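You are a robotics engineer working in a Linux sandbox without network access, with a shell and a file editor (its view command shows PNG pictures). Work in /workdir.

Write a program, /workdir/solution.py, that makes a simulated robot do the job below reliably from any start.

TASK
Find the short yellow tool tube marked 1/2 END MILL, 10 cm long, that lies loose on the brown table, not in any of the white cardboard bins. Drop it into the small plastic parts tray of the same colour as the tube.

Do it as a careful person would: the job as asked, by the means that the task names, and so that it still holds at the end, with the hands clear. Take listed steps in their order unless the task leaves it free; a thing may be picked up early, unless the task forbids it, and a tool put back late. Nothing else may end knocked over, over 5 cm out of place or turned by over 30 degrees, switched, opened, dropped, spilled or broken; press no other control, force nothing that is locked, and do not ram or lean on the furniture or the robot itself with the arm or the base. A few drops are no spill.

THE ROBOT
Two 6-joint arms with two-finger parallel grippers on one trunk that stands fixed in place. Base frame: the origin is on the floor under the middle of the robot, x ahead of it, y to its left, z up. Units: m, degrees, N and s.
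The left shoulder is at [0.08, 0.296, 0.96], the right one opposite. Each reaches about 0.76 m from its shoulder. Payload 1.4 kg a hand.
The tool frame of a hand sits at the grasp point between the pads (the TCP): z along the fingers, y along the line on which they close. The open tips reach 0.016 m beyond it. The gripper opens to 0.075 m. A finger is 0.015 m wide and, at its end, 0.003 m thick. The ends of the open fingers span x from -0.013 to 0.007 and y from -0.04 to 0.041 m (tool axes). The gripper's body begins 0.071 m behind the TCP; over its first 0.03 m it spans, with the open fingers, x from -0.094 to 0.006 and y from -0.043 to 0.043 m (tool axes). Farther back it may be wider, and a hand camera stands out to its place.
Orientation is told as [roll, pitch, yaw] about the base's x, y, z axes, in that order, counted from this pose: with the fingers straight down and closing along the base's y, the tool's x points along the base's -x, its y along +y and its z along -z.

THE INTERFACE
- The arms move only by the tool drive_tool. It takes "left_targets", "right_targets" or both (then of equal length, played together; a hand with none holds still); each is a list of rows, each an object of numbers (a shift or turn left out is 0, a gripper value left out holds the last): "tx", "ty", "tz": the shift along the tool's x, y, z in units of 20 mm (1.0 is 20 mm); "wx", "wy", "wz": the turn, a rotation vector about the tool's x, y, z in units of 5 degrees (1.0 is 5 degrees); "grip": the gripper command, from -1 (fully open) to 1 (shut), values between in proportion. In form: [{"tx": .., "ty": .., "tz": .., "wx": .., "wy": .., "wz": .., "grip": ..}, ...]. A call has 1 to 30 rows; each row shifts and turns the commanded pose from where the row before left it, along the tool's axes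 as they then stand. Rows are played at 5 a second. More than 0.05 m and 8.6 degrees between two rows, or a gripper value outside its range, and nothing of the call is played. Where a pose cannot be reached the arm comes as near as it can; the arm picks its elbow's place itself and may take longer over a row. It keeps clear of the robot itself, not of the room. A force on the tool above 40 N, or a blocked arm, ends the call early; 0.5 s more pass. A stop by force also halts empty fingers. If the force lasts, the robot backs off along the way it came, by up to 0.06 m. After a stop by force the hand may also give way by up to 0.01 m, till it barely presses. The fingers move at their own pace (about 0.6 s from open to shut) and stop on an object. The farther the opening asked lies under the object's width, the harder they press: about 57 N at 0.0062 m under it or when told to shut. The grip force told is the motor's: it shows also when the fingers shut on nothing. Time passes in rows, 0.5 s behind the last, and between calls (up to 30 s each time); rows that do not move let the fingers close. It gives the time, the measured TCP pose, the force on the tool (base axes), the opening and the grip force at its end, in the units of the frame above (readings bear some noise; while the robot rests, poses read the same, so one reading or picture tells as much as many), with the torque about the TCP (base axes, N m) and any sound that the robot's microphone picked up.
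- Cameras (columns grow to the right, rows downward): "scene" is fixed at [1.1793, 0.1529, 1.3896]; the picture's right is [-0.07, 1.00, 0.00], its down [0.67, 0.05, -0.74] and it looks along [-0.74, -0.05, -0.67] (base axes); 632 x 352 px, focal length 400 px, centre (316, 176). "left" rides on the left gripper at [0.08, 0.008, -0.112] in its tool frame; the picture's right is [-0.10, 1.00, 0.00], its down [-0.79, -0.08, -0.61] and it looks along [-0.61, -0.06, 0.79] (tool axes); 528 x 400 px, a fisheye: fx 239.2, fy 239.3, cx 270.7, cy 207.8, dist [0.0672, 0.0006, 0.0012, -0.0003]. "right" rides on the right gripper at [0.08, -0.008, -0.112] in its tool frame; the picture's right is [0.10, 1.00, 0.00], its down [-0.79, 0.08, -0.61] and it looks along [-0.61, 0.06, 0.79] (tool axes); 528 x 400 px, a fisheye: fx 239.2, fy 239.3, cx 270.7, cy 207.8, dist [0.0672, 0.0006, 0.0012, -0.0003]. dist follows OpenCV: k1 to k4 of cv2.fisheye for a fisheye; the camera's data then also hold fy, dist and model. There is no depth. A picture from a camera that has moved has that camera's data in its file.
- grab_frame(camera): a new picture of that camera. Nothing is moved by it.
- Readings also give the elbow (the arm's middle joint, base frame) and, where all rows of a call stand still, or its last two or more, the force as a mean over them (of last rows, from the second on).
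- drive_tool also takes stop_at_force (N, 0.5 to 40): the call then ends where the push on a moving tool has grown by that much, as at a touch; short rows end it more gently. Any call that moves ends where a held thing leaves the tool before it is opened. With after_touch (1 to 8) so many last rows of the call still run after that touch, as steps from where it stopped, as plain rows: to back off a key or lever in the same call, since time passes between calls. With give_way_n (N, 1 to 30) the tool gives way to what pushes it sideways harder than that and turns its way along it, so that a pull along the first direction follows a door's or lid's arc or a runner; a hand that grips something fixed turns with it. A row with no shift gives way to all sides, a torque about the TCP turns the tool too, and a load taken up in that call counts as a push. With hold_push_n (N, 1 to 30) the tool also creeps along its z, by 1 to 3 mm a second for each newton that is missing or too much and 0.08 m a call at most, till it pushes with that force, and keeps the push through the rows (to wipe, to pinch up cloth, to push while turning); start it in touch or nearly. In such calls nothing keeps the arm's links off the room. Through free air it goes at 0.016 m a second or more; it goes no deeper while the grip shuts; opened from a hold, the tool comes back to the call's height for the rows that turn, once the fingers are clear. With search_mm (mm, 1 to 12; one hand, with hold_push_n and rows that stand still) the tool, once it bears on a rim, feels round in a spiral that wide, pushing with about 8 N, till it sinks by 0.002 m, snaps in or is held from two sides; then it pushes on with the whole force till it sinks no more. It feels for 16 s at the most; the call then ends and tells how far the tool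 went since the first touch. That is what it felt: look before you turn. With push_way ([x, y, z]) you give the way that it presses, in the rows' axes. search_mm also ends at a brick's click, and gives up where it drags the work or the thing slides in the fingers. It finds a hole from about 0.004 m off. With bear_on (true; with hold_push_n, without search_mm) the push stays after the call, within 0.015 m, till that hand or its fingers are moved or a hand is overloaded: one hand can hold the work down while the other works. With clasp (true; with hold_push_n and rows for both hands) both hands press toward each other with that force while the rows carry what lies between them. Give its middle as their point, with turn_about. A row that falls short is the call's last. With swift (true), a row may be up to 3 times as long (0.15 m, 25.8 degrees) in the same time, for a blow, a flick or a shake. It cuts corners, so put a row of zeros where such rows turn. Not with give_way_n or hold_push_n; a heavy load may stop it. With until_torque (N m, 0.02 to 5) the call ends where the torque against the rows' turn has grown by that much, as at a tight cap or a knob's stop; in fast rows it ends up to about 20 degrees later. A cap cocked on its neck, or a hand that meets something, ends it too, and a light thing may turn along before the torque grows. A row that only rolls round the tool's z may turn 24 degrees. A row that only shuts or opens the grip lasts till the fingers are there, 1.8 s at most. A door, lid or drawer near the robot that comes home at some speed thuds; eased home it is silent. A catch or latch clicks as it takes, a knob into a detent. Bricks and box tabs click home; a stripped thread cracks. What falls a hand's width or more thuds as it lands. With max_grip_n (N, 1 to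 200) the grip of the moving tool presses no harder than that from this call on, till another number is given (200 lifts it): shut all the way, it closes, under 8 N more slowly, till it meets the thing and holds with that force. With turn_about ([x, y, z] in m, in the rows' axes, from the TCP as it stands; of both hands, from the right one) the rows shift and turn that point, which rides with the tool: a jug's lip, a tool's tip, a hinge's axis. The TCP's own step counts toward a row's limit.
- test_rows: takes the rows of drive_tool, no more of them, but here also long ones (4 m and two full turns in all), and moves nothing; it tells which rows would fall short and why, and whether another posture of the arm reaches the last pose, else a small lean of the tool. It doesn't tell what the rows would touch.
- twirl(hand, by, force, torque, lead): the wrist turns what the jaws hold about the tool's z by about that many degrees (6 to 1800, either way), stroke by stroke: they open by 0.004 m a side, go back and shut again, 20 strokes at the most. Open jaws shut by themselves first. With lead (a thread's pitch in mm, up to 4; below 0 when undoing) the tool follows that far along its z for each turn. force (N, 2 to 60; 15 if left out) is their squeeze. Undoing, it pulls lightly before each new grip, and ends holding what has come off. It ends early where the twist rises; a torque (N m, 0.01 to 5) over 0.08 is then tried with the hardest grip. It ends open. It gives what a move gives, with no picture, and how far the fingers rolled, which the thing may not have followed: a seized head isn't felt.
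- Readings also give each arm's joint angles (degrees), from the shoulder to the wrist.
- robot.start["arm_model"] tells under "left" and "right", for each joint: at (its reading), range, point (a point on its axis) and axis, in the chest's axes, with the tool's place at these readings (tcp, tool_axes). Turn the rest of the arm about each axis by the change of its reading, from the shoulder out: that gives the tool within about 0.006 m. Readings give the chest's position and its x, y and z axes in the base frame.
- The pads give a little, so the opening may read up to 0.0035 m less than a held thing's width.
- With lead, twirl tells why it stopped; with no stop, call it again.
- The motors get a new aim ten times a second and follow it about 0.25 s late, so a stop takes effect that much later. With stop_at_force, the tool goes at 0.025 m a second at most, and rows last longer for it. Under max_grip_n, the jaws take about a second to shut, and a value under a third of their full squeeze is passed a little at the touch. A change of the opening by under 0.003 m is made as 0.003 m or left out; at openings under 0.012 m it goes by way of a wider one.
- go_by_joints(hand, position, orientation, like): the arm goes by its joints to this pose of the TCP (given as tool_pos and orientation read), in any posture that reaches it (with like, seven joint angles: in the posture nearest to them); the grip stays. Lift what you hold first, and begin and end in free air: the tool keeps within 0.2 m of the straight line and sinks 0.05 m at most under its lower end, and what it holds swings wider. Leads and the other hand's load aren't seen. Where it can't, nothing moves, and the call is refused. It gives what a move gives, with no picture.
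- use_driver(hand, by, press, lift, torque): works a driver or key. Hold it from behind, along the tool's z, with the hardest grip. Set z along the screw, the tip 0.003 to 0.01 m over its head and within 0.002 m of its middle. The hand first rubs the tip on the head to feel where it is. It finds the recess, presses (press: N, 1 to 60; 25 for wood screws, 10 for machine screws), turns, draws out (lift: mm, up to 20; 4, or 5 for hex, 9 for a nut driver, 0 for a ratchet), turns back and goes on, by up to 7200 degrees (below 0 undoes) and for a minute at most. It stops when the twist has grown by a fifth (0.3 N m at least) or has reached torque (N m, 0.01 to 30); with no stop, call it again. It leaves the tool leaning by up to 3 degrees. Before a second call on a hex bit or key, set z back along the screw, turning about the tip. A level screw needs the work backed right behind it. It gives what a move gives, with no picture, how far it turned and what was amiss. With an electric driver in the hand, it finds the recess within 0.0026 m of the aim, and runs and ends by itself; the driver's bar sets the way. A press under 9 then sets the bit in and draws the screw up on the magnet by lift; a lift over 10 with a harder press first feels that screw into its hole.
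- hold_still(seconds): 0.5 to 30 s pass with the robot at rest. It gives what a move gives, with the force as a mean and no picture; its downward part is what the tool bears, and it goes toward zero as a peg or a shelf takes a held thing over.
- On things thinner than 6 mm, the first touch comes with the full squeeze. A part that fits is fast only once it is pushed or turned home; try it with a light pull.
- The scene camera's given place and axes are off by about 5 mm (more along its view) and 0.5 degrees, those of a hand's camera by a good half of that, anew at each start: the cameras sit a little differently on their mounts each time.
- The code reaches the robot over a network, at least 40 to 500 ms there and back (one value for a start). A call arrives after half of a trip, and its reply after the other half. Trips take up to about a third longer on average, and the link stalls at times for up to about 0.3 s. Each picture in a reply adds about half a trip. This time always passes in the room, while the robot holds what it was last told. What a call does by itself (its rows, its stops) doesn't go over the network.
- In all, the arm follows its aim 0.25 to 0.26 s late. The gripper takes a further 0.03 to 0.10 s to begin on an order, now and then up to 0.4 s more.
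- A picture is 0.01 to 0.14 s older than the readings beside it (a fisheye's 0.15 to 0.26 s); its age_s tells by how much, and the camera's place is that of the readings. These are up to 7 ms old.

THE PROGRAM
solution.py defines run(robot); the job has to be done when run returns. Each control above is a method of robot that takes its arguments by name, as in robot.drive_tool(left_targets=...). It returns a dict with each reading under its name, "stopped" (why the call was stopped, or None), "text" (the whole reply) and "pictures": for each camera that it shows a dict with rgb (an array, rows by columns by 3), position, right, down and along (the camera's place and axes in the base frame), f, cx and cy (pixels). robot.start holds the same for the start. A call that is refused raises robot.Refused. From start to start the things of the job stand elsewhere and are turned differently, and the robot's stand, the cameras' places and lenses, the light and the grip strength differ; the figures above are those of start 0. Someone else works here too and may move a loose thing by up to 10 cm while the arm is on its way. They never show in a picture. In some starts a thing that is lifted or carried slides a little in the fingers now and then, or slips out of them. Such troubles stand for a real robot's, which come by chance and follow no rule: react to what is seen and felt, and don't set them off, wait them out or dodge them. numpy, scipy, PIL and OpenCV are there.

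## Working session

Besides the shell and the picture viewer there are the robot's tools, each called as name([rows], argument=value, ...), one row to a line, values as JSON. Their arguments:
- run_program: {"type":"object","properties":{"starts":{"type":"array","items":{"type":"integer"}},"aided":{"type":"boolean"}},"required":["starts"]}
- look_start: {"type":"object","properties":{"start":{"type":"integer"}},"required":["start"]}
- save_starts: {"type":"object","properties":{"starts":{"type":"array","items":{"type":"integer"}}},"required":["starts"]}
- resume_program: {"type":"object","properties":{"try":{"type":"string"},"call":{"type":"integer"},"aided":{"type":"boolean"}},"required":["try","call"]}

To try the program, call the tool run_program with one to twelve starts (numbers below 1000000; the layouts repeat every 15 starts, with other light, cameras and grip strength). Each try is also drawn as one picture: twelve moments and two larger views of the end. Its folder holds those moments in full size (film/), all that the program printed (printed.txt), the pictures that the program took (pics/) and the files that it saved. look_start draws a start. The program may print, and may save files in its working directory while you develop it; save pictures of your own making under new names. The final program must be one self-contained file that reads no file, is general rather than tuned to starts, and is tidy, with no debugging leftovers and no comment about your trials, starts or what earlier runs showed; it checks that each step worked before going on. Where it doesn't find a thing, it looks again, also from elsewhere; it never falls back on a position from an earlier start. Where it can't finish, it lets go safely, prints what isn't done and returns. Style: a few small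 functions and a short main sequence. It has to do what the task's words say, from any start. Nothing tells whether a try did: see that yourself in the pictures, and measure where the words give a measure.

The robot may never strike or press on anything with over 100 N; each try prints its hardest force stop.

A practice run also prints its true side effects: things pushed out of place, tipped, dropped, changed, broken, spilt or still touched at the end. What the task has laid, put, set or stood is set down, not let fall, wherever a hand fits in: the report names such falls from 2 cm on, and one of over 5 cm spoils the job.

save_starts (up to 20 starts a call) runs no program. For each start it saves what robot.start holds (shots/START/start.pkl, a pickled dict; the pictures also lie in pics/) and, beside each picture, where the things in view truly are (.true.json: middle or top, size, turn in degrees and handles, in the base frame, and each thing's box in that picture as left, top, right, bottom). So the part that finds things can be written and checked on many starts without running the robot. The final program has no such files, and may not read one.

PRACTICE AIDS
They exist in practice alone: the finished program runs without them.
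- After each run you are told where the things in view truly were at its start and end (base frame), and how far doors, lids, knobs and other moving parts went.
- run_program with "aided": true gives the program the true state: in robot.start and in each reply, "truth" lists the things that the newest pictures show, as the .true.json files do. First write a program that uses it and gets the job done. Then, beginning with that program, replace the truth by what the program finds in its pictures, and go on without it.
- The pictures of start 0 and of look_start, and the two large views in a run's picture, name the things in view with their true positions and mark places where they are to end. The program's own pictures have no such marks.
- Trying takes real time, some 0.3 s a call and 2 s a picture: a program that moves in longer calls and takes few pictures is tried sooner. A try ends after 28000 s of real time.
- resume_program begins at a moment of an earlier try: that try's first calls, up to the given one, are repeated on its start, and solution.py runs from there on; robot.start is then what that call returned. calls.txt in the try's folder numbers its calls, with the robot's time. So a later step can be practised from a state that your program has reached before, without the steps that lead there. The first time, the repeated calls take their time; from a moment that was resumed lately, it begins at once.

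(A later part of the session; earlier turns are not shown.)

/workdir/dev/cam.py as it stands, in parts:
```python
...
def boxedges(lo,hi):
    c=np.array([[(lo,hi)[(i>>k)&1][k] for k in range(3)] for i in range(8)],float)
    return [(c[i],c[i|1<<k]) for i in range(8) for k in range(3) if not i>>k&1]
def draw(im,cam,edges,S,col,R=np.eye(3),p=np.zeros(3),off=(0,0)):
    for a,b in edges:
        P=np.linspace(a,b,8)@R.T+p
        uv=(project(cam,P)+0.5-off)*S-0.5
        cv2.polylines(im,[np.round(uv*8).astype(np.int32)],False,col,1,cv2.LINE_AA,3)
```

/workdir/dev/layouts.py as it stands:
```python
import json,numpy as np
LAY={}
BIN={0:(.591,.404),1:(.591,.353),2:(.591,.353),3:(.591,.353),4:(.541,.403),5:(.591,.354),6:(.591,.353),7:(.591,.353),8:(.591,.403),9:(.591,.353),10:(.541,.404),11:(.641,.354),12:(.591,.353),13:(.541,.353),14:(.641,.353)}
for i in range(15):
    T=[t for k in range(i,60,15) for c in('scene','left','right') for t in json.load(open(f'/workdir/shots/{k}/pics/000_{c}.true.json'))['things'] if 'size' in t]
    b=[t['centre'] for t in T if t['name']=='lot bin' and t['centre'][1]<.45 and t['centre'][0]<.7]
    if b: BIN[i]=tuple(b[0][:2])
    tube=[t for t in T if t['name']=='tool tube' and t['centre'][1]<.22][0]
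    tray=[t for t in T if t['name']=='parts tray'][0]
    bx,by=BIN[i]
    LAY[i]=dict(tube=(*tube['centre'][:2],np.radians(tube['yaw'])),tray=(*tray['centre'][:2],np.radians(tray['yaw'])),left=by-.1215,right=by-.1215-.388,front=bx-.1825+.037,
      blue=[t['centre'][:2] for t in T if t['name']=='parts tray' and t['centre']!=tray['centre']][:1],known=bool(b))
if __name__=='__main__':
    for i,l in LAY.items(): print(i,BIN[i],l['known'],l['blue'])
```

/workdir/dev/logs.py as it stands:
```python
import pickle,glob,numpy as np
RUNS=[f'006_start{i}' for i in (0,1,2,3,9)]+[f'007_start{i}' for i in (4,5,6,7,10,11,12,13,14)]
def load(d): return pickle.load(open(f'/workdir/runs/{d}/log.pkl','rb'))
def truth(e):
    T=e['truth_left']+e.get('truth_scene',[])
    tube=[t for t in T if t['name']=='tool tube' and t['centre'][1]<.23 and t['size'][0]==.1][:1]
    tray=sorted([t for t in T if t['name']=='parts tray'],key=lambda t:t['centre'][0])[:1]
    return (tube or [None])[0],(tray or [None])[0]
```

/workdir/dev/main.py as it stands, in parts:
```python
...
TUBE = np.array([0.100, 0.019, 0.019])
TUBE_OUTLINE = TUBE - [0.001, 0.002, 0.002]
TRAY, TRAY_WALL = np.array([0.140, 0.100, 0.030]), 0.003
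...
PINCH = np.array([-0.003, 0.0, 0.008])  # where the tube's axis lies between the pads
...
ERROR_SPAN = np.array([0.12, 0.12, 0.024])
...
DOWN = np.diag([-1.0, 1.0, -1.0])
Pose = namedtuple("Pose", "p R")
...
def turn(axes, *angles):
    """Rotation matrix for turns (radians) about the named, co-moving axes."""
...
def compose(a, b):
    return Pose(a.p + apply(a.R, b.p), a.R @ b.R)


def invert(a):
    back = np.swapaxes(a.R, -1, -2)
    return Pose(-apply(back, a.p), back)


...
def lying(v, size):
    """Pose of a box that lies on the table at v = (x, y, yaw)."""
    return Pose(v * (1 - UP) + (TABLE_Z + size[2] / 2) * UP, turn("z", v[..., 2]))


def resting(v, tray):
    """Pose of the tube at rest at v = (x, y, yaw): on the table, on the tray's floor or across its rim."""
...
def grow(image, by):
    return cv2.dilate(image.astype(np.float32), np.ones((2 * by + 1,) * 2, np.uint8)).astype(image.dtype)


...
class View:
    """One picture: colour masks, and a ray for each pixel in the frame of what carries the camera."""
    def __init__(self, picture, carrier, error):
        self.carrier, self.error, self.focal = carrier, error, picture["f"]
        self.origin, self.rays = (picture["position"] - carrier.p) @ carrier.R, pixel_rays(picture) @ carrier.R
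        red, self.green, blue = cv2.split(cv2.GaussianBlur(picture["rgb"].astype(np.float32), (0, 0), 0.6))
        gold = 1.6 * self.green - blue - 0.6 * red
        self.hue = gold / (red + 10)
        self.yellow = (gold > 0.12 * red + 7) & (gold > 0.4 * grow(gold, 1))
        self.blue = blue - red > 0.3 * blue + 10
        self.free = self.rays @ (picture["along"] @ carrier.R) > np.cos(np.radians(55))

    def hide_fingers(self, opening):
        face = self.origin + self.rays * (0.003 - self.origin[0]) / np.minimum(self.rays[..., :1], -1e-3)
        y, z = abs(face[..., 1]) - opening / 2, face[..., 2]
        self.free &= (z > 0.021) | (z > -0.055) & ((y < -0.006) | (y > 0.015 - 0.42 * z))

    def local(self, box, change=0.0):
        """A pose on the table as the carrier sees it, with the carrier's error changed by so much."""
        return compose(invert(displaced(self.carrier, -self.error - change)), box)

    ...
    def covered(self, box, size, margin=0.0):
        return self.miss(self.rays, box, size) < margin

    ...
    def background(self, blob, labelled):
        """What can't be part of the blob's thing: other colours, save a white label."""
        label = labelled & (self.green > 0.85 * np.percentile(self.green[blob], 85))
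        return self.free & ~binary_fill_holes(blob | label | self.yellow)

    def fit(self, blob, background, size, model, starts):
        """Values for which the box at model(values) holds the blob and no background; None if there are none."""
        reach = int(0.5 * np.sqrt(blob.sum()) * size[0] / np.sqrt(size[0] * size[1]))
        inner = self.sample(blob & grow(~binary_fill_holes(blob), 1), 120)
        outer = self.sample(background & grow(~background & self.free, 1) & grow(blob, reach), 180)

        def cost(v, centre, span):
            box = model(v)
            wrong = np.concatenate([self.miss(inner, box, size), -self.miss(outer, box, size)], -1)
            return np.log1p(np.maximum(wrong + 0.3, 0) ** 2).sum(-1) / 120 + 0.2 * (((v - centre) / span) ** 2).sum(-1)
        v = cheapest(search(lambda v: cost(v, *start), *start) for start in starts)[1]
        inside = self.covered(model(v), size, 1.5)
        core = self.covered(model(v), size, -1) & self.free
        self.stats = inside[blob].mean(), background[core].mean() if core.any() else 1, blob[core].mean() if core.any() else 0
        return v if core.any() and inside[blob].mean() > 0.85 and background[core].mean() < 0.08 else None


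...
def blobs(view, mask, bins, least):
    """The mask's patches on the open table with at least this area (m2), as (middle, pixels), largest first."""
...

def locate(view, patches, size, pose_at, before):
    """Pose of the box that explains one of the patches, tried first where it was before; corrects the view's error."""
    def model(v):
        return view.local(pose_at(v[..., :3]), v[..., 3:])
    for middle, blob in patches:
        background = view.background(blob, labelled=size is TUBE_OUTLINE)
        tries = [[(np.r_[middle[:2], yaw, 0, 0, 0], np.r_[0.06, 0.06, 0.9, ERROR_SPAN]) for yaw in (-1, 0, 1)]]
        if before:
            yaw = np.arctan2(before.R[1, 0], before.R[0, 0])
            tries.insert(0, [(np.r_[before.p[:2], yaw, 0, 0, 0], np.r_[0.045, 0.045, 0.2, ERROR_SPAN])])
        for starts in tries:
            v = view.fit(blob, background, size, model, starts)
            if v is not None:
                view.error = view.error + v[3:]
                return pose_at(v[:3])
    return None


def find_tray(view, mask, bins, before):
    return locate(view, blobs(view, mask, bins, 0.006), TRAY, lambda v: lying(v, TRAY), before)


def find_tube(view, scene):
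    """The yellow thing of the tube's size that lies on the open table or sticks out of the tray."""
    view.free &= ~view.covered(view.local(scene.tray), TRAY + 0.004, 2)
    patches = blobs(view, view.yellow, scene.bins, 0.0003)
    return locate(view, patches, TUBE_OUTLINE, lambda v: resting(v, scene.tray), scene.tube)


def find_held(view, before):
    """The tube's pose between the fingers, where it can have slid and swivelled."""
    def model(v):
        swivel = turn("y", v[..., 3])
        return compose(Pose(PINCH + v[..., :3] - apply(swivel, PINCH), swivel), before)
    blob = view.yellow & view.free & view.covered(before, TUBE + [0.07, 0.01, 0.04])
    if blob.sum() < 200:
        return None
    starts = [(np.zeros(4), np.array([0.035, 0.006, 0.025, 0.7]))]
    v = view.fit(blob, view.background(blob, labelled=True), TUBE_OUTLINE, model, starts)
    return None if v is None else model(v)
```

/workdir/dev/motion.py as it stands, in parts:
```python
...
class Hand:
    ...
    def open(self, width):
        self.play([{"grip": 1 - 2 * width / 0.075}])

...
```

View /tmp/m0.png

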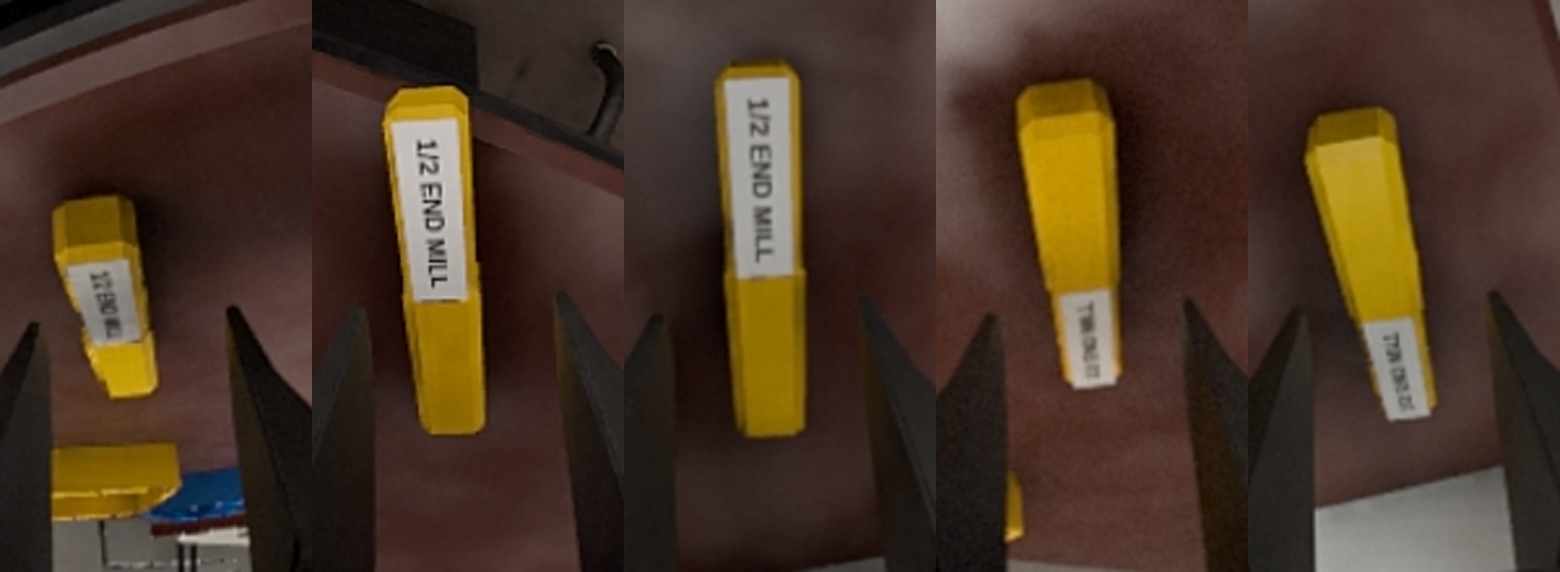

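```bash
cd /workdir && python - <<'E'
import re
s=open('dev/main.py').read()
s=s.replace("def locate(view, patches, size, pose_at, before):","def locate(view, patches, size, pose_at, before, error_span):")
s=s.replace("0.9, ERROR_SPAN]","0.9, error_span]").replace("0.2, ERROR_SPAN]","0.2, error_span]")
s=s.replace("lambda v: lying(v, TRAY), before)","lambda v: lying(v, TRAY), before, ERROR_SPAN)")
s=s.replace("lambda v: resting(v, scene.tray), scene.tube)","lambda v: resting(v, scene.tray), scene.tube, ERROR_SPAN * [0.1, 0.1, 1])")
s=s.replace("TUBE_OUTLINE = TUBE - [0.001, 0.002, 0.002]","TUBE_OUTLINE = TUBE - [0.0, 0.001, 0.001]")
open('dev/main.py','w').write(s)
E
python /tmp/e2.py
```

```text
0 high  0.4s gt [-0.5  1.2 29. ] e [-2.6 -2.6  2.1] [-2.5 -2.6  1.4] wall -5 0.18 tray [ -1.6 -10.8  -2.8] [100   0 100] tube [ 5.3 -8.3  1. ] [98  0 57]
0 hover 0.2s gt [-2.8 -0.3 12.9] e [-3.  -2.6  1.3] [-3.  -2.5  4.3] wall -5 0.00 tray [  1.  -11.2  -2.5] [100   0 100] tube [ 6.1 -8.3  0.1] [99  0 60]
0 near  0.4s gt [-4.  -0.2 11.1] e [-2.4 -2.5  4. ] [-2.4 -2.5  4. ] wall -5 0.00 tray [ -3.2 -13.2  -4.3] [100   0 100] tube None [99 20 65]
1 high  0.4s gt [-3.6 -1.4 -5.6] e [-2.3 -0.4  1.6] [-2.3 -0.4 -4.3] wall -5 0.15 tray [20.9 -6.3  3.8] [100   0 100] tube [ 9.  -5.2  3.2] [97  0 54]
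1 hover 0.3s gt [-3.1 -0.8 -2.6] e [-2.8 -0.7 -2.1] [-2.9 -0.6 -3.4] wall -3 0.15 tray [23.4 -6.   4.2] [100   0 100] tube [ 9.7 -2.   3.5] [98  0 57]
1 near  0.3s gt [-2.9 -0.7 -1. ] e [-3.1 -0.6 -2. ] [-3.1 -0.5 -2.2] wall -3 0.15 tray [23.7 -6.9  3.8] [100   0 100] tube [10.9 -2.3  4.3] [99  0 56]
2 high  0.4s gt [-0.5 -0.9 -4. ] e [ 0.2 -0.2  0.1] [ 0.2 -0.2 -4.7] wall 15 0.00 tray [ 5.1 -3.5  0.4] [100   0 100] tube [ 9.3 -5.9  0.1] [98  0 60]
2 hover 0.2s gt [-0.1 -0.6 -1.7] e [-0.2  0.3 -3.6] [-0.2  0.3 -3.4] wall -1 0.14 tray [ 6.7 -6.9 -0.1] [100   0 100] tube [11.5 -6.3 -0. ] [99  1 63]
2 near  0.2s gt [ 0.3 -0.1  0.5] e  [-0.2  0.2 -2.2] wall -1 0.00 tray None None tube [13.2 -8.  -0.1] [100   3  69]
3 high  0.6s gt [ 0.6 -4.8 15.7] e [-1.7 -3.1  6.4] [-1.7 -3.   7.2] wall 15 0.00 tray [ 5.2 -8.6 -2.8] [100   0  65] tube [ 2.5 -7.6  0.5] [99  0 56]
3 hover 0.2s gt [-0.7 -4.3  9.5] e [-0.2 -5.   6.4] [-0.1 -5.   6.9] wall 15 0.00 tray [  0.5 -15.7  -1.7] [100   1  98] tube [ -2.5 -12.9   0.4] [99  0 57]
3 near  0.2s gt [-0.6 -4.  10.3] e  [-0.1 -4.9  6.7] wall 15 0.00 tray None None tube [ -1.4 -13.5   0.7] [99  0 55]
9 high  0.3s gt [-5.2 10.5  5.7] e  [-0.   0.  -5.3] wall -11 0.15 tray None None tube [-9.4  2.4 -2.4] [95  0 69]
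9 hover 0.2s gt [-1.2  4.8 -0.8] e  [-0.1 -0.  -6.6] wall -9 0.14 tray None None tube [-4.1  4.3 -2.3] [94  0 76]
9 near  0.2s gt [-1.5  4.6 -1.7] e  [-0.1  0.  -4.5] wall -9 0.13 tray None None tube [-1.9  4.5 -2. ] [95  0 80]
4 high  0.3s gt [ 1.7 -2.   4.4] e [ 0.8 -1.6  1.4] [ 0.8 -1.5  2.3] wall -3 0.14 tray [-5.7 -4.8 -3.1] [100   0  99] tube [ 2.7 -2.6 -2.4] [100   0  57]
4 hover 0.2s gt [ 1.4 -2.   3.1] e [ 1.2 -2.   2.3] [ 1.2 -2.   1.4] wall -3 0.00 tray [-8.6 -7.  -3. ] [100   0  99] tube [-0.3 -4.  -1.9] [99  0 57]
4 near  0.2s gt [ 1.2 -1.4  3.7] e [ 1.4 -2.   2.8] [ 1.4 -2.   1. ] wall -3 0.00 tray [-9.5 -8.4 -3. ] [100   0 100] tube [-0.3 -4.6 -2. ] [99  0 55]
5 high  0.3s gt [-14.6   6.2  33.1] e  [0. 0. 0.] wall -5 0.13 tray None None tube None [99 16 62]
5 hover 0.3s gt [-6.5  8.6 12.2] e  [-0.1 -0.2  3.2] wall -7 0.13 tray None None tube [-10.1   2.2  -3.4] [100   5  74]
5 near  0.2s gt [10.2 -0.2 14.3] e  [-0.2 -0.1 -5.6] wall -19 0.10 tray None None tube [-5.2  8.4 -2.8] [98  1 81]
6 high  0.4s gt [ 0.2  2.4 -0.8] e [0.6 2.2 0.1] [ 0.6  2.2 -4.7] wall 15 0.00 tray [-2.7  2.2  0.5] [100   0  99] tube [-2.4 -0.1 -0.2] [99  0 65]
6 hover 0.2s gt [ 1.   3.1 -3. ] e [ 0.4  2.7 -9. ] [ 0.4  2.8 -6.8] wall 15 0.00 tray [ 3.4 -5.6 -0. ] [100   0  99] tube [ 3.4 -1.6  0.7] [97  0 71]
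6 near  0.2s gt [ 1.5  2.5 -2.6] e [ 0.8  2.8 -7. ] [ 0.8  2.8 -0.1] wall 15 0.00 tray [ 4.7 -5.5  0.3] [100   6  91] tube [2.1 0.4 0.4] [100   3  77]
7 high  0.2s gt [ 0.3 -2.3  5.2] e  [ 0.  -0.   1.4] wall -1 0.15 tray None None tube [ 3.9 -5.7 -5.5] [98  0 53]
7 hover 0.1s gt [ 1.9 -3.1  5.9] e  [ 0.  -0.   4.1] wall -1 0.14 tray None None tube [ 1.3 -8.2 -5.9] [97  1 54]
7 near  0.2s gt [ 1.1 -3.   5.7] e  [-0.   0.   4.3] wall -1 0.00 tray None None tube [-0.6 -9.  -4.9] [98  0 52]
10 high  0.3s gt [ 1.  -0.5  2. ] e [ 0.6 -0.3  0.5] [ 0.6 -0.3  1.4] wall 3 0.15 tray [-4.   0.9 -1.8] [100   0 100] tube [ 4.1  1.2 -2.5] [99  0 55]
10 hover 0.2s gt [0.9 0.2 2.5] e [ 0.8 -0.1  0.6] [ 0.8 -0.1  6.9] wall 3 0.15 tray [-1.9 -0.3 -1.7] [100   0 100] tube [ 1.9  0.7 -2.3] [100   2  59]
10 near  0.2s gt [0.9 0.3 0.6] e [ 0.3  0.4 -1.6] [0.3 0.5 0.1] wall 9 0.14 tray [-1.6  0.5 -2. ] [100   0 100] tube [ 8.4  3.  -2.3] [99  0 61]
11 high  0.3s gt [ 0.1 -4.   9. ] e [-0.7 -3.2  7.2] [-0.7 -3.2  6.4] wall -5 0.17 tray [ 7.6 -4.8 -0.4] [100   0 100] tube [ 9.3 -5.4  0.9] [99  0 70]
11 hover 0.2s gt [ 1.  -4.2 12.5] e [ 0.1 -4.2  7.2] [ 0.1 -4.2  4.1] wall -5 0.16 tray [ 9.2 -4.6  0.2] [100   0 100] tube [11.1 -5.   0.1] [100   0  94]
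11 near  0.2s gt [ 0.  -4.1  7.9] e [-0.2 -4.5  5.3] [-0.2 -4.5 -2.2] wall -5 0.14 tray [10.2 -7.4 -0.2] [100   0 100] tube [ 18.2 -10.3  -1.4] [100   1  98]
12 high  0.3s gt [ 3.  -0.1 10.1] e [ 1.7 -0.7  4.3] [ 1.7 -0.7  2.1] wall 3 0.14 tray [-8.8 -5.  -3.1] [100   0 100] tube [ 2.5 -1.6 -2.3] [99  0 74]
12 hover 0.4s gt [ 1.9 -0.2  6. ] e [ 2.1 -0.8  5.5] [ 2.1 -0.8 -2.4] wall 1 0.13 tray [-7.4 -3.6 -2.7] [ 89   0 100] tube [10.5 -7.1 -3. ] [100   0  88]
12 near  0.2s gt [ 2.1 -0.2  7.3] e [ 2.  -0.6  5.8] [ 2.  -0.6  1.2] wall 5 0.09 tray [-6.7 -4.2 -2.6] [ 88   0 100] tube [13.  -8.5 -3. ] [100   0  94]
13 high  0.3s gt [-5.2  7.5  4.1] e [-0.7 -0.8  1.2] [-0.7 -0.8 -5.7] wall 3 0.15 tray [7.1 1.3 3.3] [100   0  99] tube [ 0.9 -0.7  3.7] [99  1 67]
13 hover 0.2s gt [-2.6  0.9 -0.7] e [-1.3 -1.4 -2. ] [-1.3 -1.3 -4.9] wall 5 0.14 tray [9.  5.2 3.4] [100   0 100] tube [1.  3.9 3.5] [97  0 74]
13 near  0.2s gt [-3.5  3.   1. ] e [-1.2 -1.5 -2.2] [-1.3 -1.4 -6.5] wall 3 0.12 tray [9.5 4.9 3.4] [100   0  99] tube [2.1 4.8 4.2] [98  1 79]
14 high  0.3s gt [ 1.2 -2.1  0.9] e [-0.4 -1.   2.6] [-0.4 -0.9 -3. ] wall 1 0.14 tray [2.6 5.2 0.9] [100   0 100] tube [3.4 4.8 2.1] [99  0 73]
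14 hover 0.2s gt [-0.7 -0.8 -0.3] e [-1.  -1.6 -1.6] [-1.  -1.5 -1.3] wall 7 0.13 tray [1.8 6.7 1.4] [100   0 100] tube [2.5 6.4 2.2] [99  0 78]
14 near  0.2s gt [ 2.5 -1.   4.6] e [-0.9 -1.6 -0.3] [-1.  -1.5 -0.1] wall 7 0.11 tray [-0.1  4.2  1.7] [100   0 100] tube [3.9 5.5 2. ] [99  0 83]
```

```bash
cd /workdir && python - <<'E'
s=open('dev/main.py').read()
s=s.replace("""        label = labelled & (self.green > 0.85 * np.percentile(self.green[blob], 85))
""","""        around = np.median(self.green[grow(blob, 6) & ~grow(blob, 3)])
        label = labelled & (self.green > (around + np.percentile(self.green[blob], 75)) / 2)
""")
open('dev/main.py','w').write(s)
E
python /tmp/e2.py | sed -e 's/gt \[[^]]*\]//' | awk '{print $1,$2,$0}' | sed -e 's/^\([0-9]* [a-z]*\).*tube/\1/' | paste - - - 
cat > /tmp/e3.py <<'E'
import sys,time;sys.path.insert(0,'dev')
from main import *
from logs import *
import cam
np.set_printoptions(precision=1,suppress=True,linewidth=200)
ims=[]
for d in RUNS:
    L=load(d)
    e=[e for e in L if e['tag']=='closed'][0];tool=Pose(*e['pose'])
    pitch=np.arcsin(tool.R[2,0]);sq=turn('y',pitch)@DOWN
    tube=truth(e)[0];off=(np.array(tube['centre'])-tool.p)@tool.R
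    held=invert(Pose(np.array([off[0],0,0])-sq@PINCH,sq))
    for e in L:
        if e['tag'] not in('lifted','over') or e['width']<.01:continue
        tool=Pose(*e['pose']);tube=truth(e)[0]
        v=View(e['left'],tool,np.zeros(3));v.hide_fingers(e['width']);v.stats=(0,)
        h=find_held(v,held)
        print(d,e['tag'],'prior',held.p*1000,'%.0f'%np.degrees(np.arcsin(held.R[2,0])),'found',h and (h.p*1000,'%.0f'%np.degrees(np.arcsin(h.R[2,0]))),'truth',(np.array(tube['centre'])-tool.p)@tool.R*1000,tube['tilt'],(np.array(v.stats)*100).astype(int))
        im=e['left']['rgb'].copy()
        if h:
            held=h;b=compose(tool,h);cam.draw(im,e['left'],cam.boxedges(-TUBE/2,TUBE/2),1,(0,255,255),b.R,b.p)
        ims.append(im[30:300,190:340])
while len(ims)%8: ims.append(0*ims[0])
cv2.imwrite('/tmp/m0.png',cv2.resize(np.vstack([np.hstack(ims[i:i+8]) for i in range(0,len(ims),8)]),None,fx=1.3,fy=1.3)[...,::-1])
E
python /tmp/e3.py
```

```text
0 high [ 5.3 -8.3  1. ] [98  0 57]	0 hover [ 6.1 -8.3  0.1] [99  0 60]	0 near [  9.  -10.5   0.5] [99  0 65]
1 high [ 8.6 -5.   3.3] [97  0 54]	1 hover [ 5.7 -1.8  4.2] [99  2 57]	1 near [ 9.5 -2.4  4.4] [100   0  57]
2 high [ 9.  -5.7  0.1] [98  0 60]	2 hover [11.2 -6.1  0.1] [99  0 63]	2 near [13.3 -8.1 -0.1] [100   1  69]
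3 high [ 2.5 -7.6  0.5] [99  0 56]	3 hover [ -2.5 -12.9   0.4] [99  0 57]	3 near [ -1.6 -13.3   0.6] [99  0 56]
9 high None [100  17  59]	9 hover None [100  19  62]	9 near [-1.9 -2.1 -2.2] [100   4  76]
4 high [ 2.7 -2.6 -2.4] [100   0  57]	4 hover [-0.3 -4.  -1.9] [99  0 57]	4 near [-0.3 -4.6 -2. ] [99  0 55]
5 high [-17.2  -0.4  -2.5] [100   6  66]	5 hover [-10.3   0.9  -3.2] [100   5  73]	5 near [-5.4  6.6 -3.1] [99  0 80]
6 high [-2.9  0.8 -0. ] [99  0 64]	6 hover [ 2.9 -1.2  0.6] [98  0 71]	6 near [ 3.8 -1.6  0.8] [98  0 78]
7 high [ 3.9 -5.9 -5.1] [98  0 52]	7 hover [ 1.4 -8.3 -5.7] [97  0 54]	7 near [-0.6 -8.9 -4.9] [98  0 52]
10 high [ 4.1  1.2 -2.5] [99  0 55]	10 hover [ 1.9  0.7 -2.3] [100   2  59]	10 near [ 7.9  2.9 -2.3] [99  0 62]
11 high [ 7.5 -5.7  0.5] [100   0  69]	11 hover [11.2 -5.5 -0. ] [100   0  94]	11 near [ 18.3 -10.4  -1.4] [100   1  98]
12 high [ 2.3 -1.8 -2.5] [100   0  73]	12 hover [ 8.6 -6.7 -3.4] [100   0  87]	12 near [10.  -7.8 -3.3] [100   0  94]
13 high [ 1.  -0.9  3.4] [100   0  67]	13 hover [0.8 2.5 3.4] [99  0 74]	13 near [1.1 2.1 3.6] [100   2  77]
14 high [2.5 3.7 1.8] [99  0 72]	14 hover [0.3 2.9 1.9] [100   2  76]	14 near [3.4 4.  1.6] [100   0  82]
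006_start0 lifted prior [-15.2  -0.   16.8] 36 found None truth [-10.9   1.6  25.1] 1 [99 22 75]
006_start0 over prior [-15.2  -0.   16.8] 36 found None truth [-6.2 -2.1 27.5] 31 [65 28 71]
006_start1 lifted prior [ 8.3 -0.   1.9] 28 found (array([ 4.1, -3.2, 10.3]), '29') truth [14.8  2.   4.4] 15 [100   0  59]
006_start1 over prior [ 4.1 -3.2 10.3] 29 found None truth [12.9  2.7  7.1] 18 [53  2 84]
006_start2 lifted prior [-1.2 -0.   6. ] 48 found (array([-5. , -4. , 15.4]), '48') truth [4.8 2.4 8.9] 9 [100   0  92]
006_start2 over prior [-5.  -4.  15.4] 48 found None truth [ 3.9  2.7 11.2] 5 [77 18 81]
006_start3 lifted prior [ 2.7 -0.   5.2] 26 found (array([-4.1, -2.3, 11.4]), '22') truth [ 7.4  5.8 15.6] 2 [85  3 58]
006_start3 over prior [-4.1 -2.3 11.4] 22 found None truth [ 9.4 19.4 19.9] 34 [68  7 81]
006_start9 lifted prior [-10.   -0.   10.7] 21 found (array([-7.8, -1.1,  3.9]), '19') truth [-9.4 -3.5 11.6] 2 [100   0  72]
006_start9 over prior [-7.8 -1.1  3.9] 19 found None truth [-11.   -1.4   8.2] 12 [64  1 92]
007_start4 lifted prior [-5.5 -0.   8.5] 10 found (array([-1.5,  0.4, 10.2]), '6') truth [-2.5  5.6 10.1] 1 [100   0  46]
007_start4 over prior [-1.5  0.4 10.2] 6 found None truth [11.8  0.9 10.4] 6 [67  0 77]
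007_start5 lifted prior [-9.7 -0.  11.6] 28 found (array([-2.7,  3.6, 14.8]), '40') truth [-9.3 -3.1 12.3] 4 [100   0  96]
007_start6 lifted prior [-0.8 -0.   7.3] 18 found None truth [ 0.5 -1.5  6.2] 4 [99  8 90]
007_start6 over prior [-0.8 -0.   7.3] 18 found None truth [ 3.9 -5.7  3.9] 16 [72  1 98]
007_start7 lifted prior [-5.5 -0.   8. ] 1 found (array([ 5.6, -1.7, 21.1]), '1') truth [-2.4 -2.1 24.8] 2 [99  0 41]
007_start7 over prior [ 5.6 -1.7 21.1] 1 found None truth [-5.5  0.9 27.2] 9 [69  0 70]
007_start10 lifted prior [-1.7 -0.   7. ] 37 found (array([-4.5, -1.1, 12.5]), '37') truth [ 2.   1.9 10.4] 3 [100   4  76]
007_start10 over prior [-4.5 -1.1 12.5] 37 found None truth [ 7.6 -1.1  9.6] 25 [72  8 88]
007_start13 lifted prior [-8.5 -0.   9.4] 14 found (array([ 2.6,  1.5, 19. ]), '39') truth [-6.4  0.6 10.4] 2 [99  0 99]
007_start13 over prior [ 2.6  1.5 19. ] 39 found None truth [-3.   2.4 11.7] 5 [ 54   0 100]
007_start14 lifted prior [-4.7 -0.   9. ] 30 found (array([-7.3,  1. ,  4.9]), '25') truth [-2.4  1.6 14. ] 0 [100   0  80]
007_start14 over prior [-7.3  1.   4.9] 25 found None truth [-0.5  5.1 12.9] 23 [74  8 88]
```

View /tmp/m0.png

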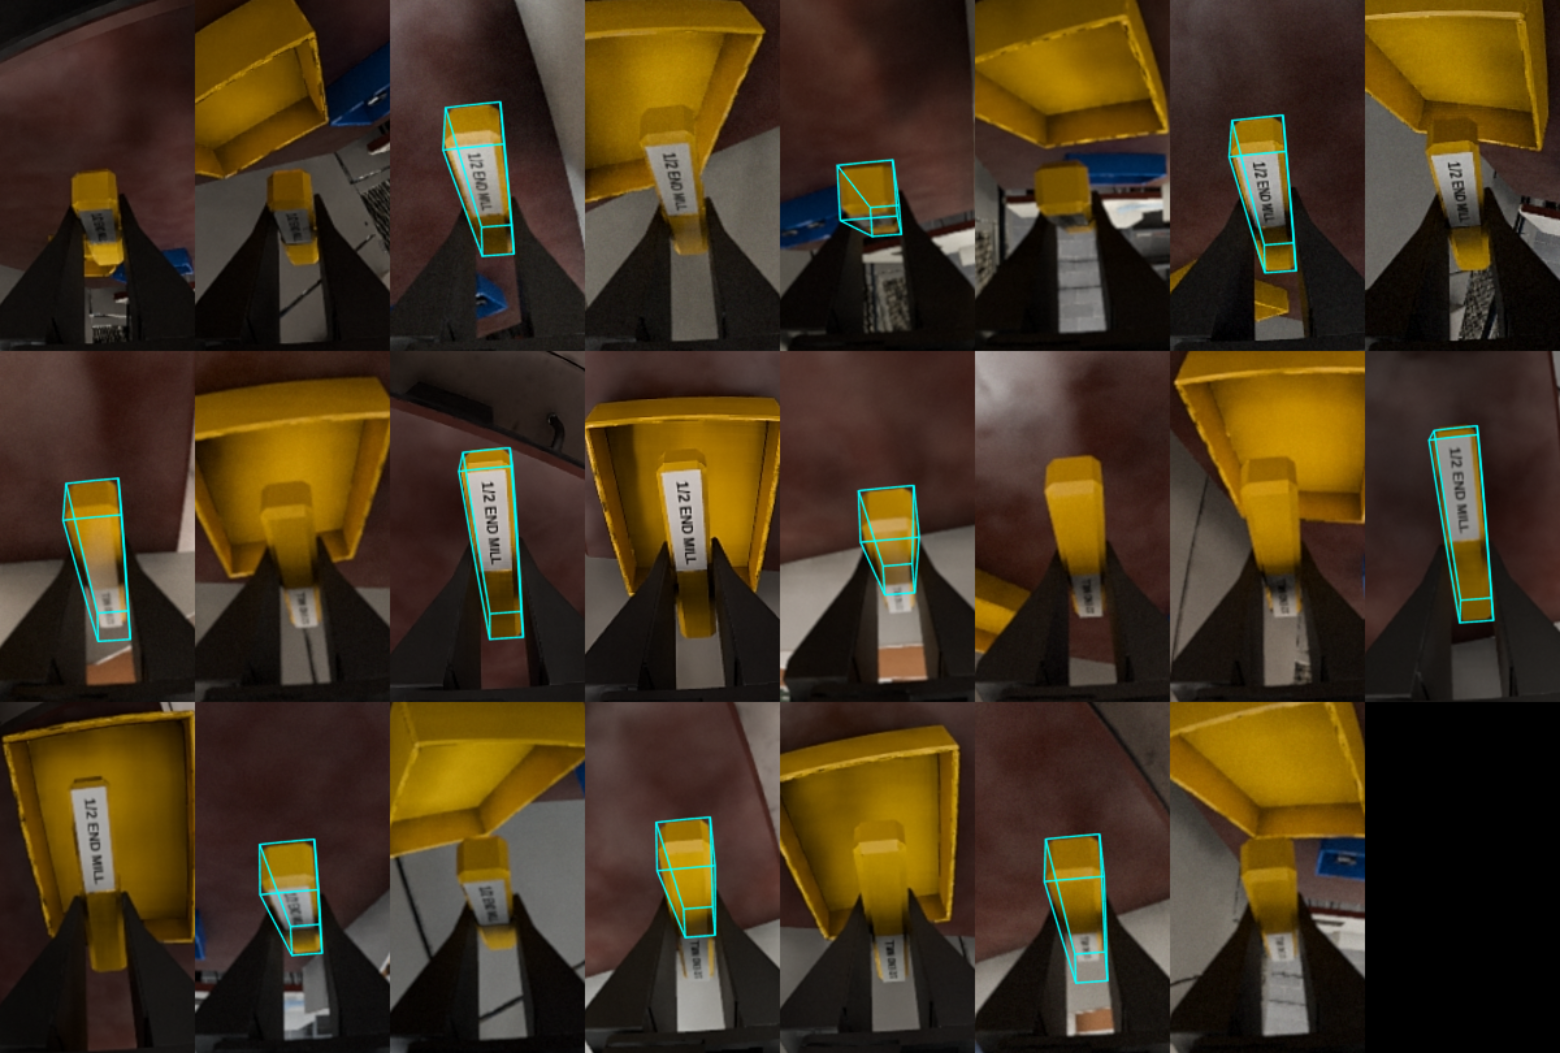

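```bash
cd /workdir && python - <<'E'
s=open('dev/main.py').read()
s=s.replace("""        around = np.median(self.green[grow(blob, 6) & ~grow(blob, 3)])
        label = labelled & (self.green > (around + np.percentile(self.green[blob], 75)) / 2)
        return self.free & ~binary_fill_holes(blob | label | self.yellow)
""","""        around = grow(blob, 7) & ~grow(blob, 3)
        bright = self.green > (np.percentile(self.green[around], 25) + np.percentile(self.green[blob], 75)) / 2
        grey = (self.hue > np.percentile(self.hue[around], 25) + 0.06) & ~self.yellow
        label = labelled & (bright | grow(~grow(~grey, 2), 2))
        return self.free & ~binary_fill_holes(blob | label | self.yellow)
""")
s=s.replace("self.hue = gold / (red + 10)","self.hue = cv2.GaussianBlur(gold / (red + 10), (0, 0), 0.8)")
s=s.replace("def fit(self, blob, background, size, model, starts):","def fit(self, blob, background, size, model, starts, stiffness=0.2):")
s=s.replace("+ 0.2 * (((v - centre)","+ stiffness * (((v - centre)")
s=s.replace("TUBE_OUTLINE, model, starts)\n    return None if v","TUBE_OUTLINE, model, starts, stiffness=1.0)\n    return None if v")
s=s.replace("background[core].mean() < 0.08","background[core].mean() < 0.12")
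open('dev/main.py','w').write(s)
E
python /tmp/e2.py | sed -e 's/gt \[[^]]*\]//' | awk '{print $1,$2,$0}' | sed -e 's/^\([0-9]* [a-z]*\).*tube/\1/' | paste - - - ; sed -i "s/('lifted','over')/('lifted',)/" /tmp/e3.py; python /tmp/e3.py
```

```text
0 high [ 5.  -8.2  0.9] [98  0 57]	0 hover [-3.2 -4.7  0.7] [100   0  60]	0 near [-3.6 -5.9  1. ] [100   0  62]
1 high [ 7.9 -4.9  3.2] [98  0 54]	1 hover [ 8.  -1.9  3.8] [98  0 57]	1 near [ 8.  -2.2  4.3] [100   1  57]
2 high [ 7.9 -5.1  0.3] [99  0 59]	2 hover [ 9.3 -5.6 -0.1] [100   0  62]	2 near [10.5 -7.3 -0.1] [100   0  69]
3 high [ 2.5 -7.6  0.5] [99  0 56]	3 hover [ -2.6 -12.9   0.3] [99  0 56]	3 near [ -1.8 -13.1   0.5] [99  0 56]
9 high [-9.3 -1.3 -2.4] [98  0 67]	9 hover [-3.7 -6.4 -2.7] [100   0  69]	9 near [-1.7 -3.8 -2.7] [100   0  74]
4 high [-0.1 -3.3 -2.3] [100   0  58]	4 hover [-3.5 -5.5 -2.3] [100   0  58]	4 near [-3.6 -5.7 -1.7] [100   0  55]
5 high [-17.2  -1.5  -3.3] [100   5  65]	5 hover [-10.4   0.8  -3.2] [100   0  73]	5 near [-7.   2.3 -3. ] [100   0  78]
6 high [-5.2  3.8  0.4] [100   4  61]	6 hover [0.4 0.8 0.6] [100   3  70]	6 near [1.6 0.2 0.4] [100   2  77]
7 high [ 3.8 -6.9 -4.3] [99  0 51]	7 hover [  0.1 -11.1  -4.1] [99  0 54]	7 near [ -2.1 -13.7  -4.6] [99  2 52]
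10 high [ 3.8  1.2 -2.4] [99  0 55]	10 hover [ 6.   1.3 -2.6] [98  0 59]	10 near [ 8.5  3.1 -2.2] [99  0 61]
11 high [-10.4  -8.8   0.7] [100   0  62]	11 hover [ 3.6 -4.5 -0.8] [100   0  93]	11 near [15.  -9.1 -0.6] [100   1  97]
12 high [ 0.8 -2.1 -2.7] [100   0  73]	12 hover [ 2.7 -6.1 -3.7] [100   0  86]	12 near [ 7.1 -8.2 -4.1] [100   0  93]
13 high [ 0.5 -2.6  3.2] [100   0  66]	13 hover None [100  19  61]	13 near [ 0.6 -0.4  2.6] [100   2  75]
14 high [2.1 3.  1.7] [100   0  72]	14 hover [-1.   0.5  1.5] [100   3  74]	14 near [1.8 1.8 0.9] [100   1  81]
006_start0 lifted prior [-15.2  -0.   16.8] 36 found (array([-17.8,  -1.1,  10.8]), '27') truth [-10.9   1.6  25.1] 1 [99  0 60]
006_start1 lifted prior [ 8.3 -0.   1.9] 28 found (array([ 3.3, -2.9,  6.8]), '25') truth [14.8  2.   4.4] 15 [100   0  58]
006_start2 lifted prior [-1.2 -0.   6. ] 48 found (array([-4.5, -3. ,  8.5]), '45') truth [4.8 2.4 8.9] 9 [100   1  85]
006_start3 lifted prior [ 2.7 -0.   5.2] 26 found (array([-6.2, -2.1,  1.3]), '8') truth [ 7.4  5.8 15.6] 2 [96  0 58]
006_start9 lifted prior [-10.   -0.   10.7] 21 found (array([-6.8, -1.1,  7.1]), '23') truth [-9.4 -3.5 11.6] 2 [100   0  75]
007_start4 lifted prior [-5.5 -0.   8.5] 10 found (array([0.2, 0.3, 7.1]), '8') truth [-2.5  5.6 10.1] 1 [100   0  47]
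007_start5 lifted prior [-9.7 -0.  11.6] 28 found (array([-8. ,  3.4,  9.9]), '29') truth [-9.3 -3.1 12.3] 4 [100   0  87]
007_start6 lifted prior [-0.8 -0.   7.3] 18 found (array([1.3, 2. , 4.1]), '22') truth [ 0.5 -1.5  6.2] 4 [100   0  87]
007_start7 lifted prior [-5.5 -0.   8. ] 1 found (array([ 5.3, -1.4, 14.9]), '-4') truth [-2.4 -2.1 24.8] 2 [95  0 40]
007_start10 lifted prior [-1.7 -0.   7. ] 37 found (array([-5.4, -1. , 10. ]), '34') truth [ 2.   1.9 10.4] 3 [100   0  74]
007_start13 lifted prior [-8.5 -0.   9.4] 14 found (array([-5.6,  1.4,  7.2]), '16') truth [-6.4  0.6 10.4] 2 [100   0  82]
007_start14 lifted prior [-4.7 -0.   9. ] 30 found (array([-5.3,  1. ,  8.3]), '30') truth [-2.4  1.6 14. ] 0 [100   0  85]
```

View /tmp/m0.png

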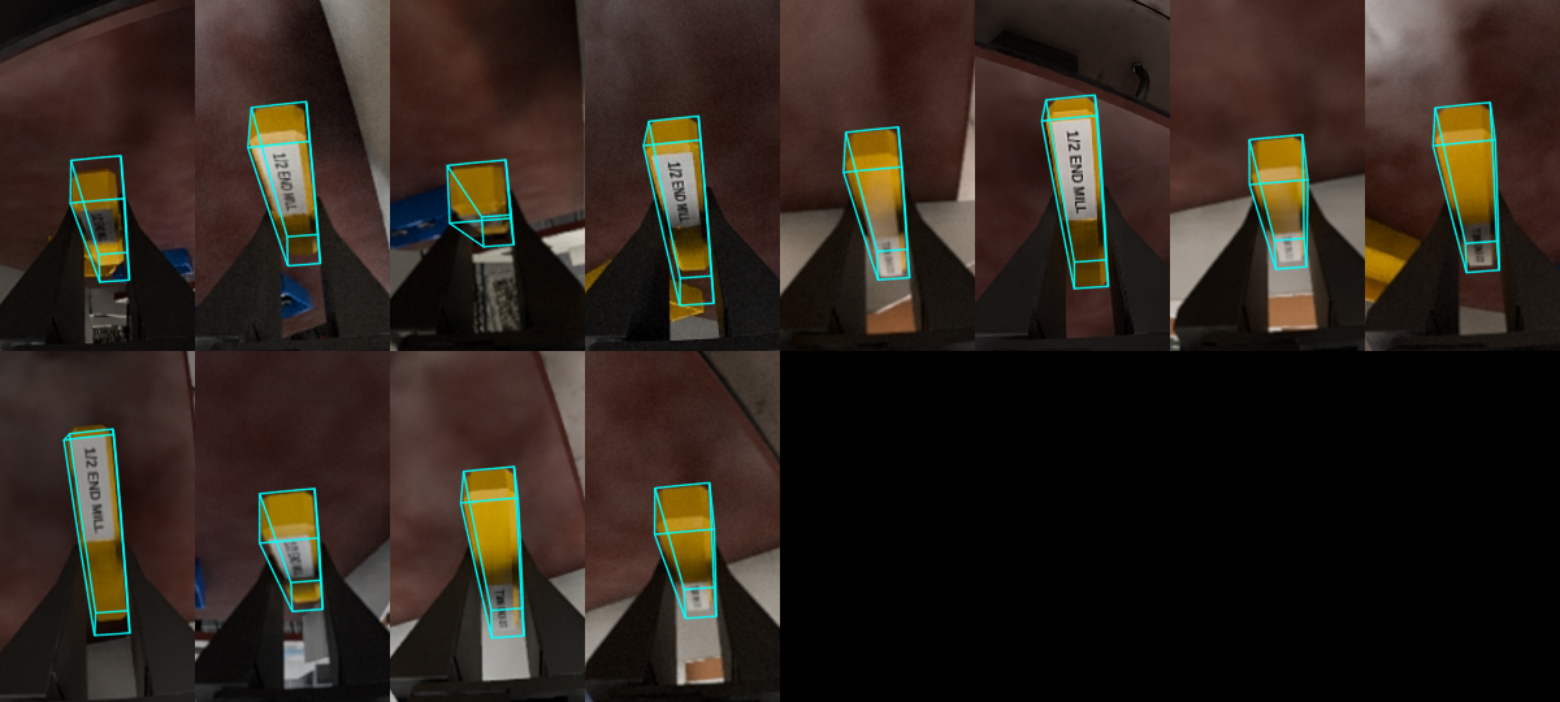

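```bash
cd /workdir && cat > /tmp/e4.py <<'E'
import sys,time;sys.path.insert(0,'dev')
from main import *
from logs import *
from layouts import LAY
def P(t,size): return lying(np.array([*t['centre'][:2],np.radians(t['yaw'])]),size)
ims=[]
for a in sys.argv[1:]:
    n,tag=a.split(':');d=[r for r in RUNS if r.endswith('start'+n)][0];e=[e for e in load(d) if e['tag']==tag][0]
    v=View(e['left'],Pose(*e['pose']),np.zeros(3));v.hide_fingers(e['width'])
    v.free&=~v.covered(v.local(P(truth(e)[1],TRAY)),TRAY+.03)
    m,b=blobs(v,v.yellow,LAY[int(n)]['left'],3e-4)[0]
    bg=v.background(b,True);im=np.clip(255*(v.green*0+e['left']['rgb'].transpose(2,0,1)).transpose(1,2,0)**.8/255**.8,0,255).astype(np.uint8)
    k=np.zeros_like(im)+128;k[bg]=(60,0,0);k[b]=(255,255,0);k[~v.free]=0
    h=np.repeat(np.clip((v.hue+.25)*600,0,255).astype(np.uint8)[...,None],3,2)
    y,x=np.nonzero(b);y,x=max(int(y.mean()),75),int(x.mean())
    ims.append(np.vstack([q[y-75:y+85,x-45:x+45] for q in (im,k,h)]))
cv2.imwrite('/tmp/m0.png',cv2.resize(np.hstack(ims),None,fx=2,fy=2,interpolation=cv2.INTER_NEAREST)[...,::-1])
E
python /tmp/e4.py 0:hover 11:high 13:hover 5:high 6:high 4:hover 7:near 9:high
```

```text
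(no output)
```

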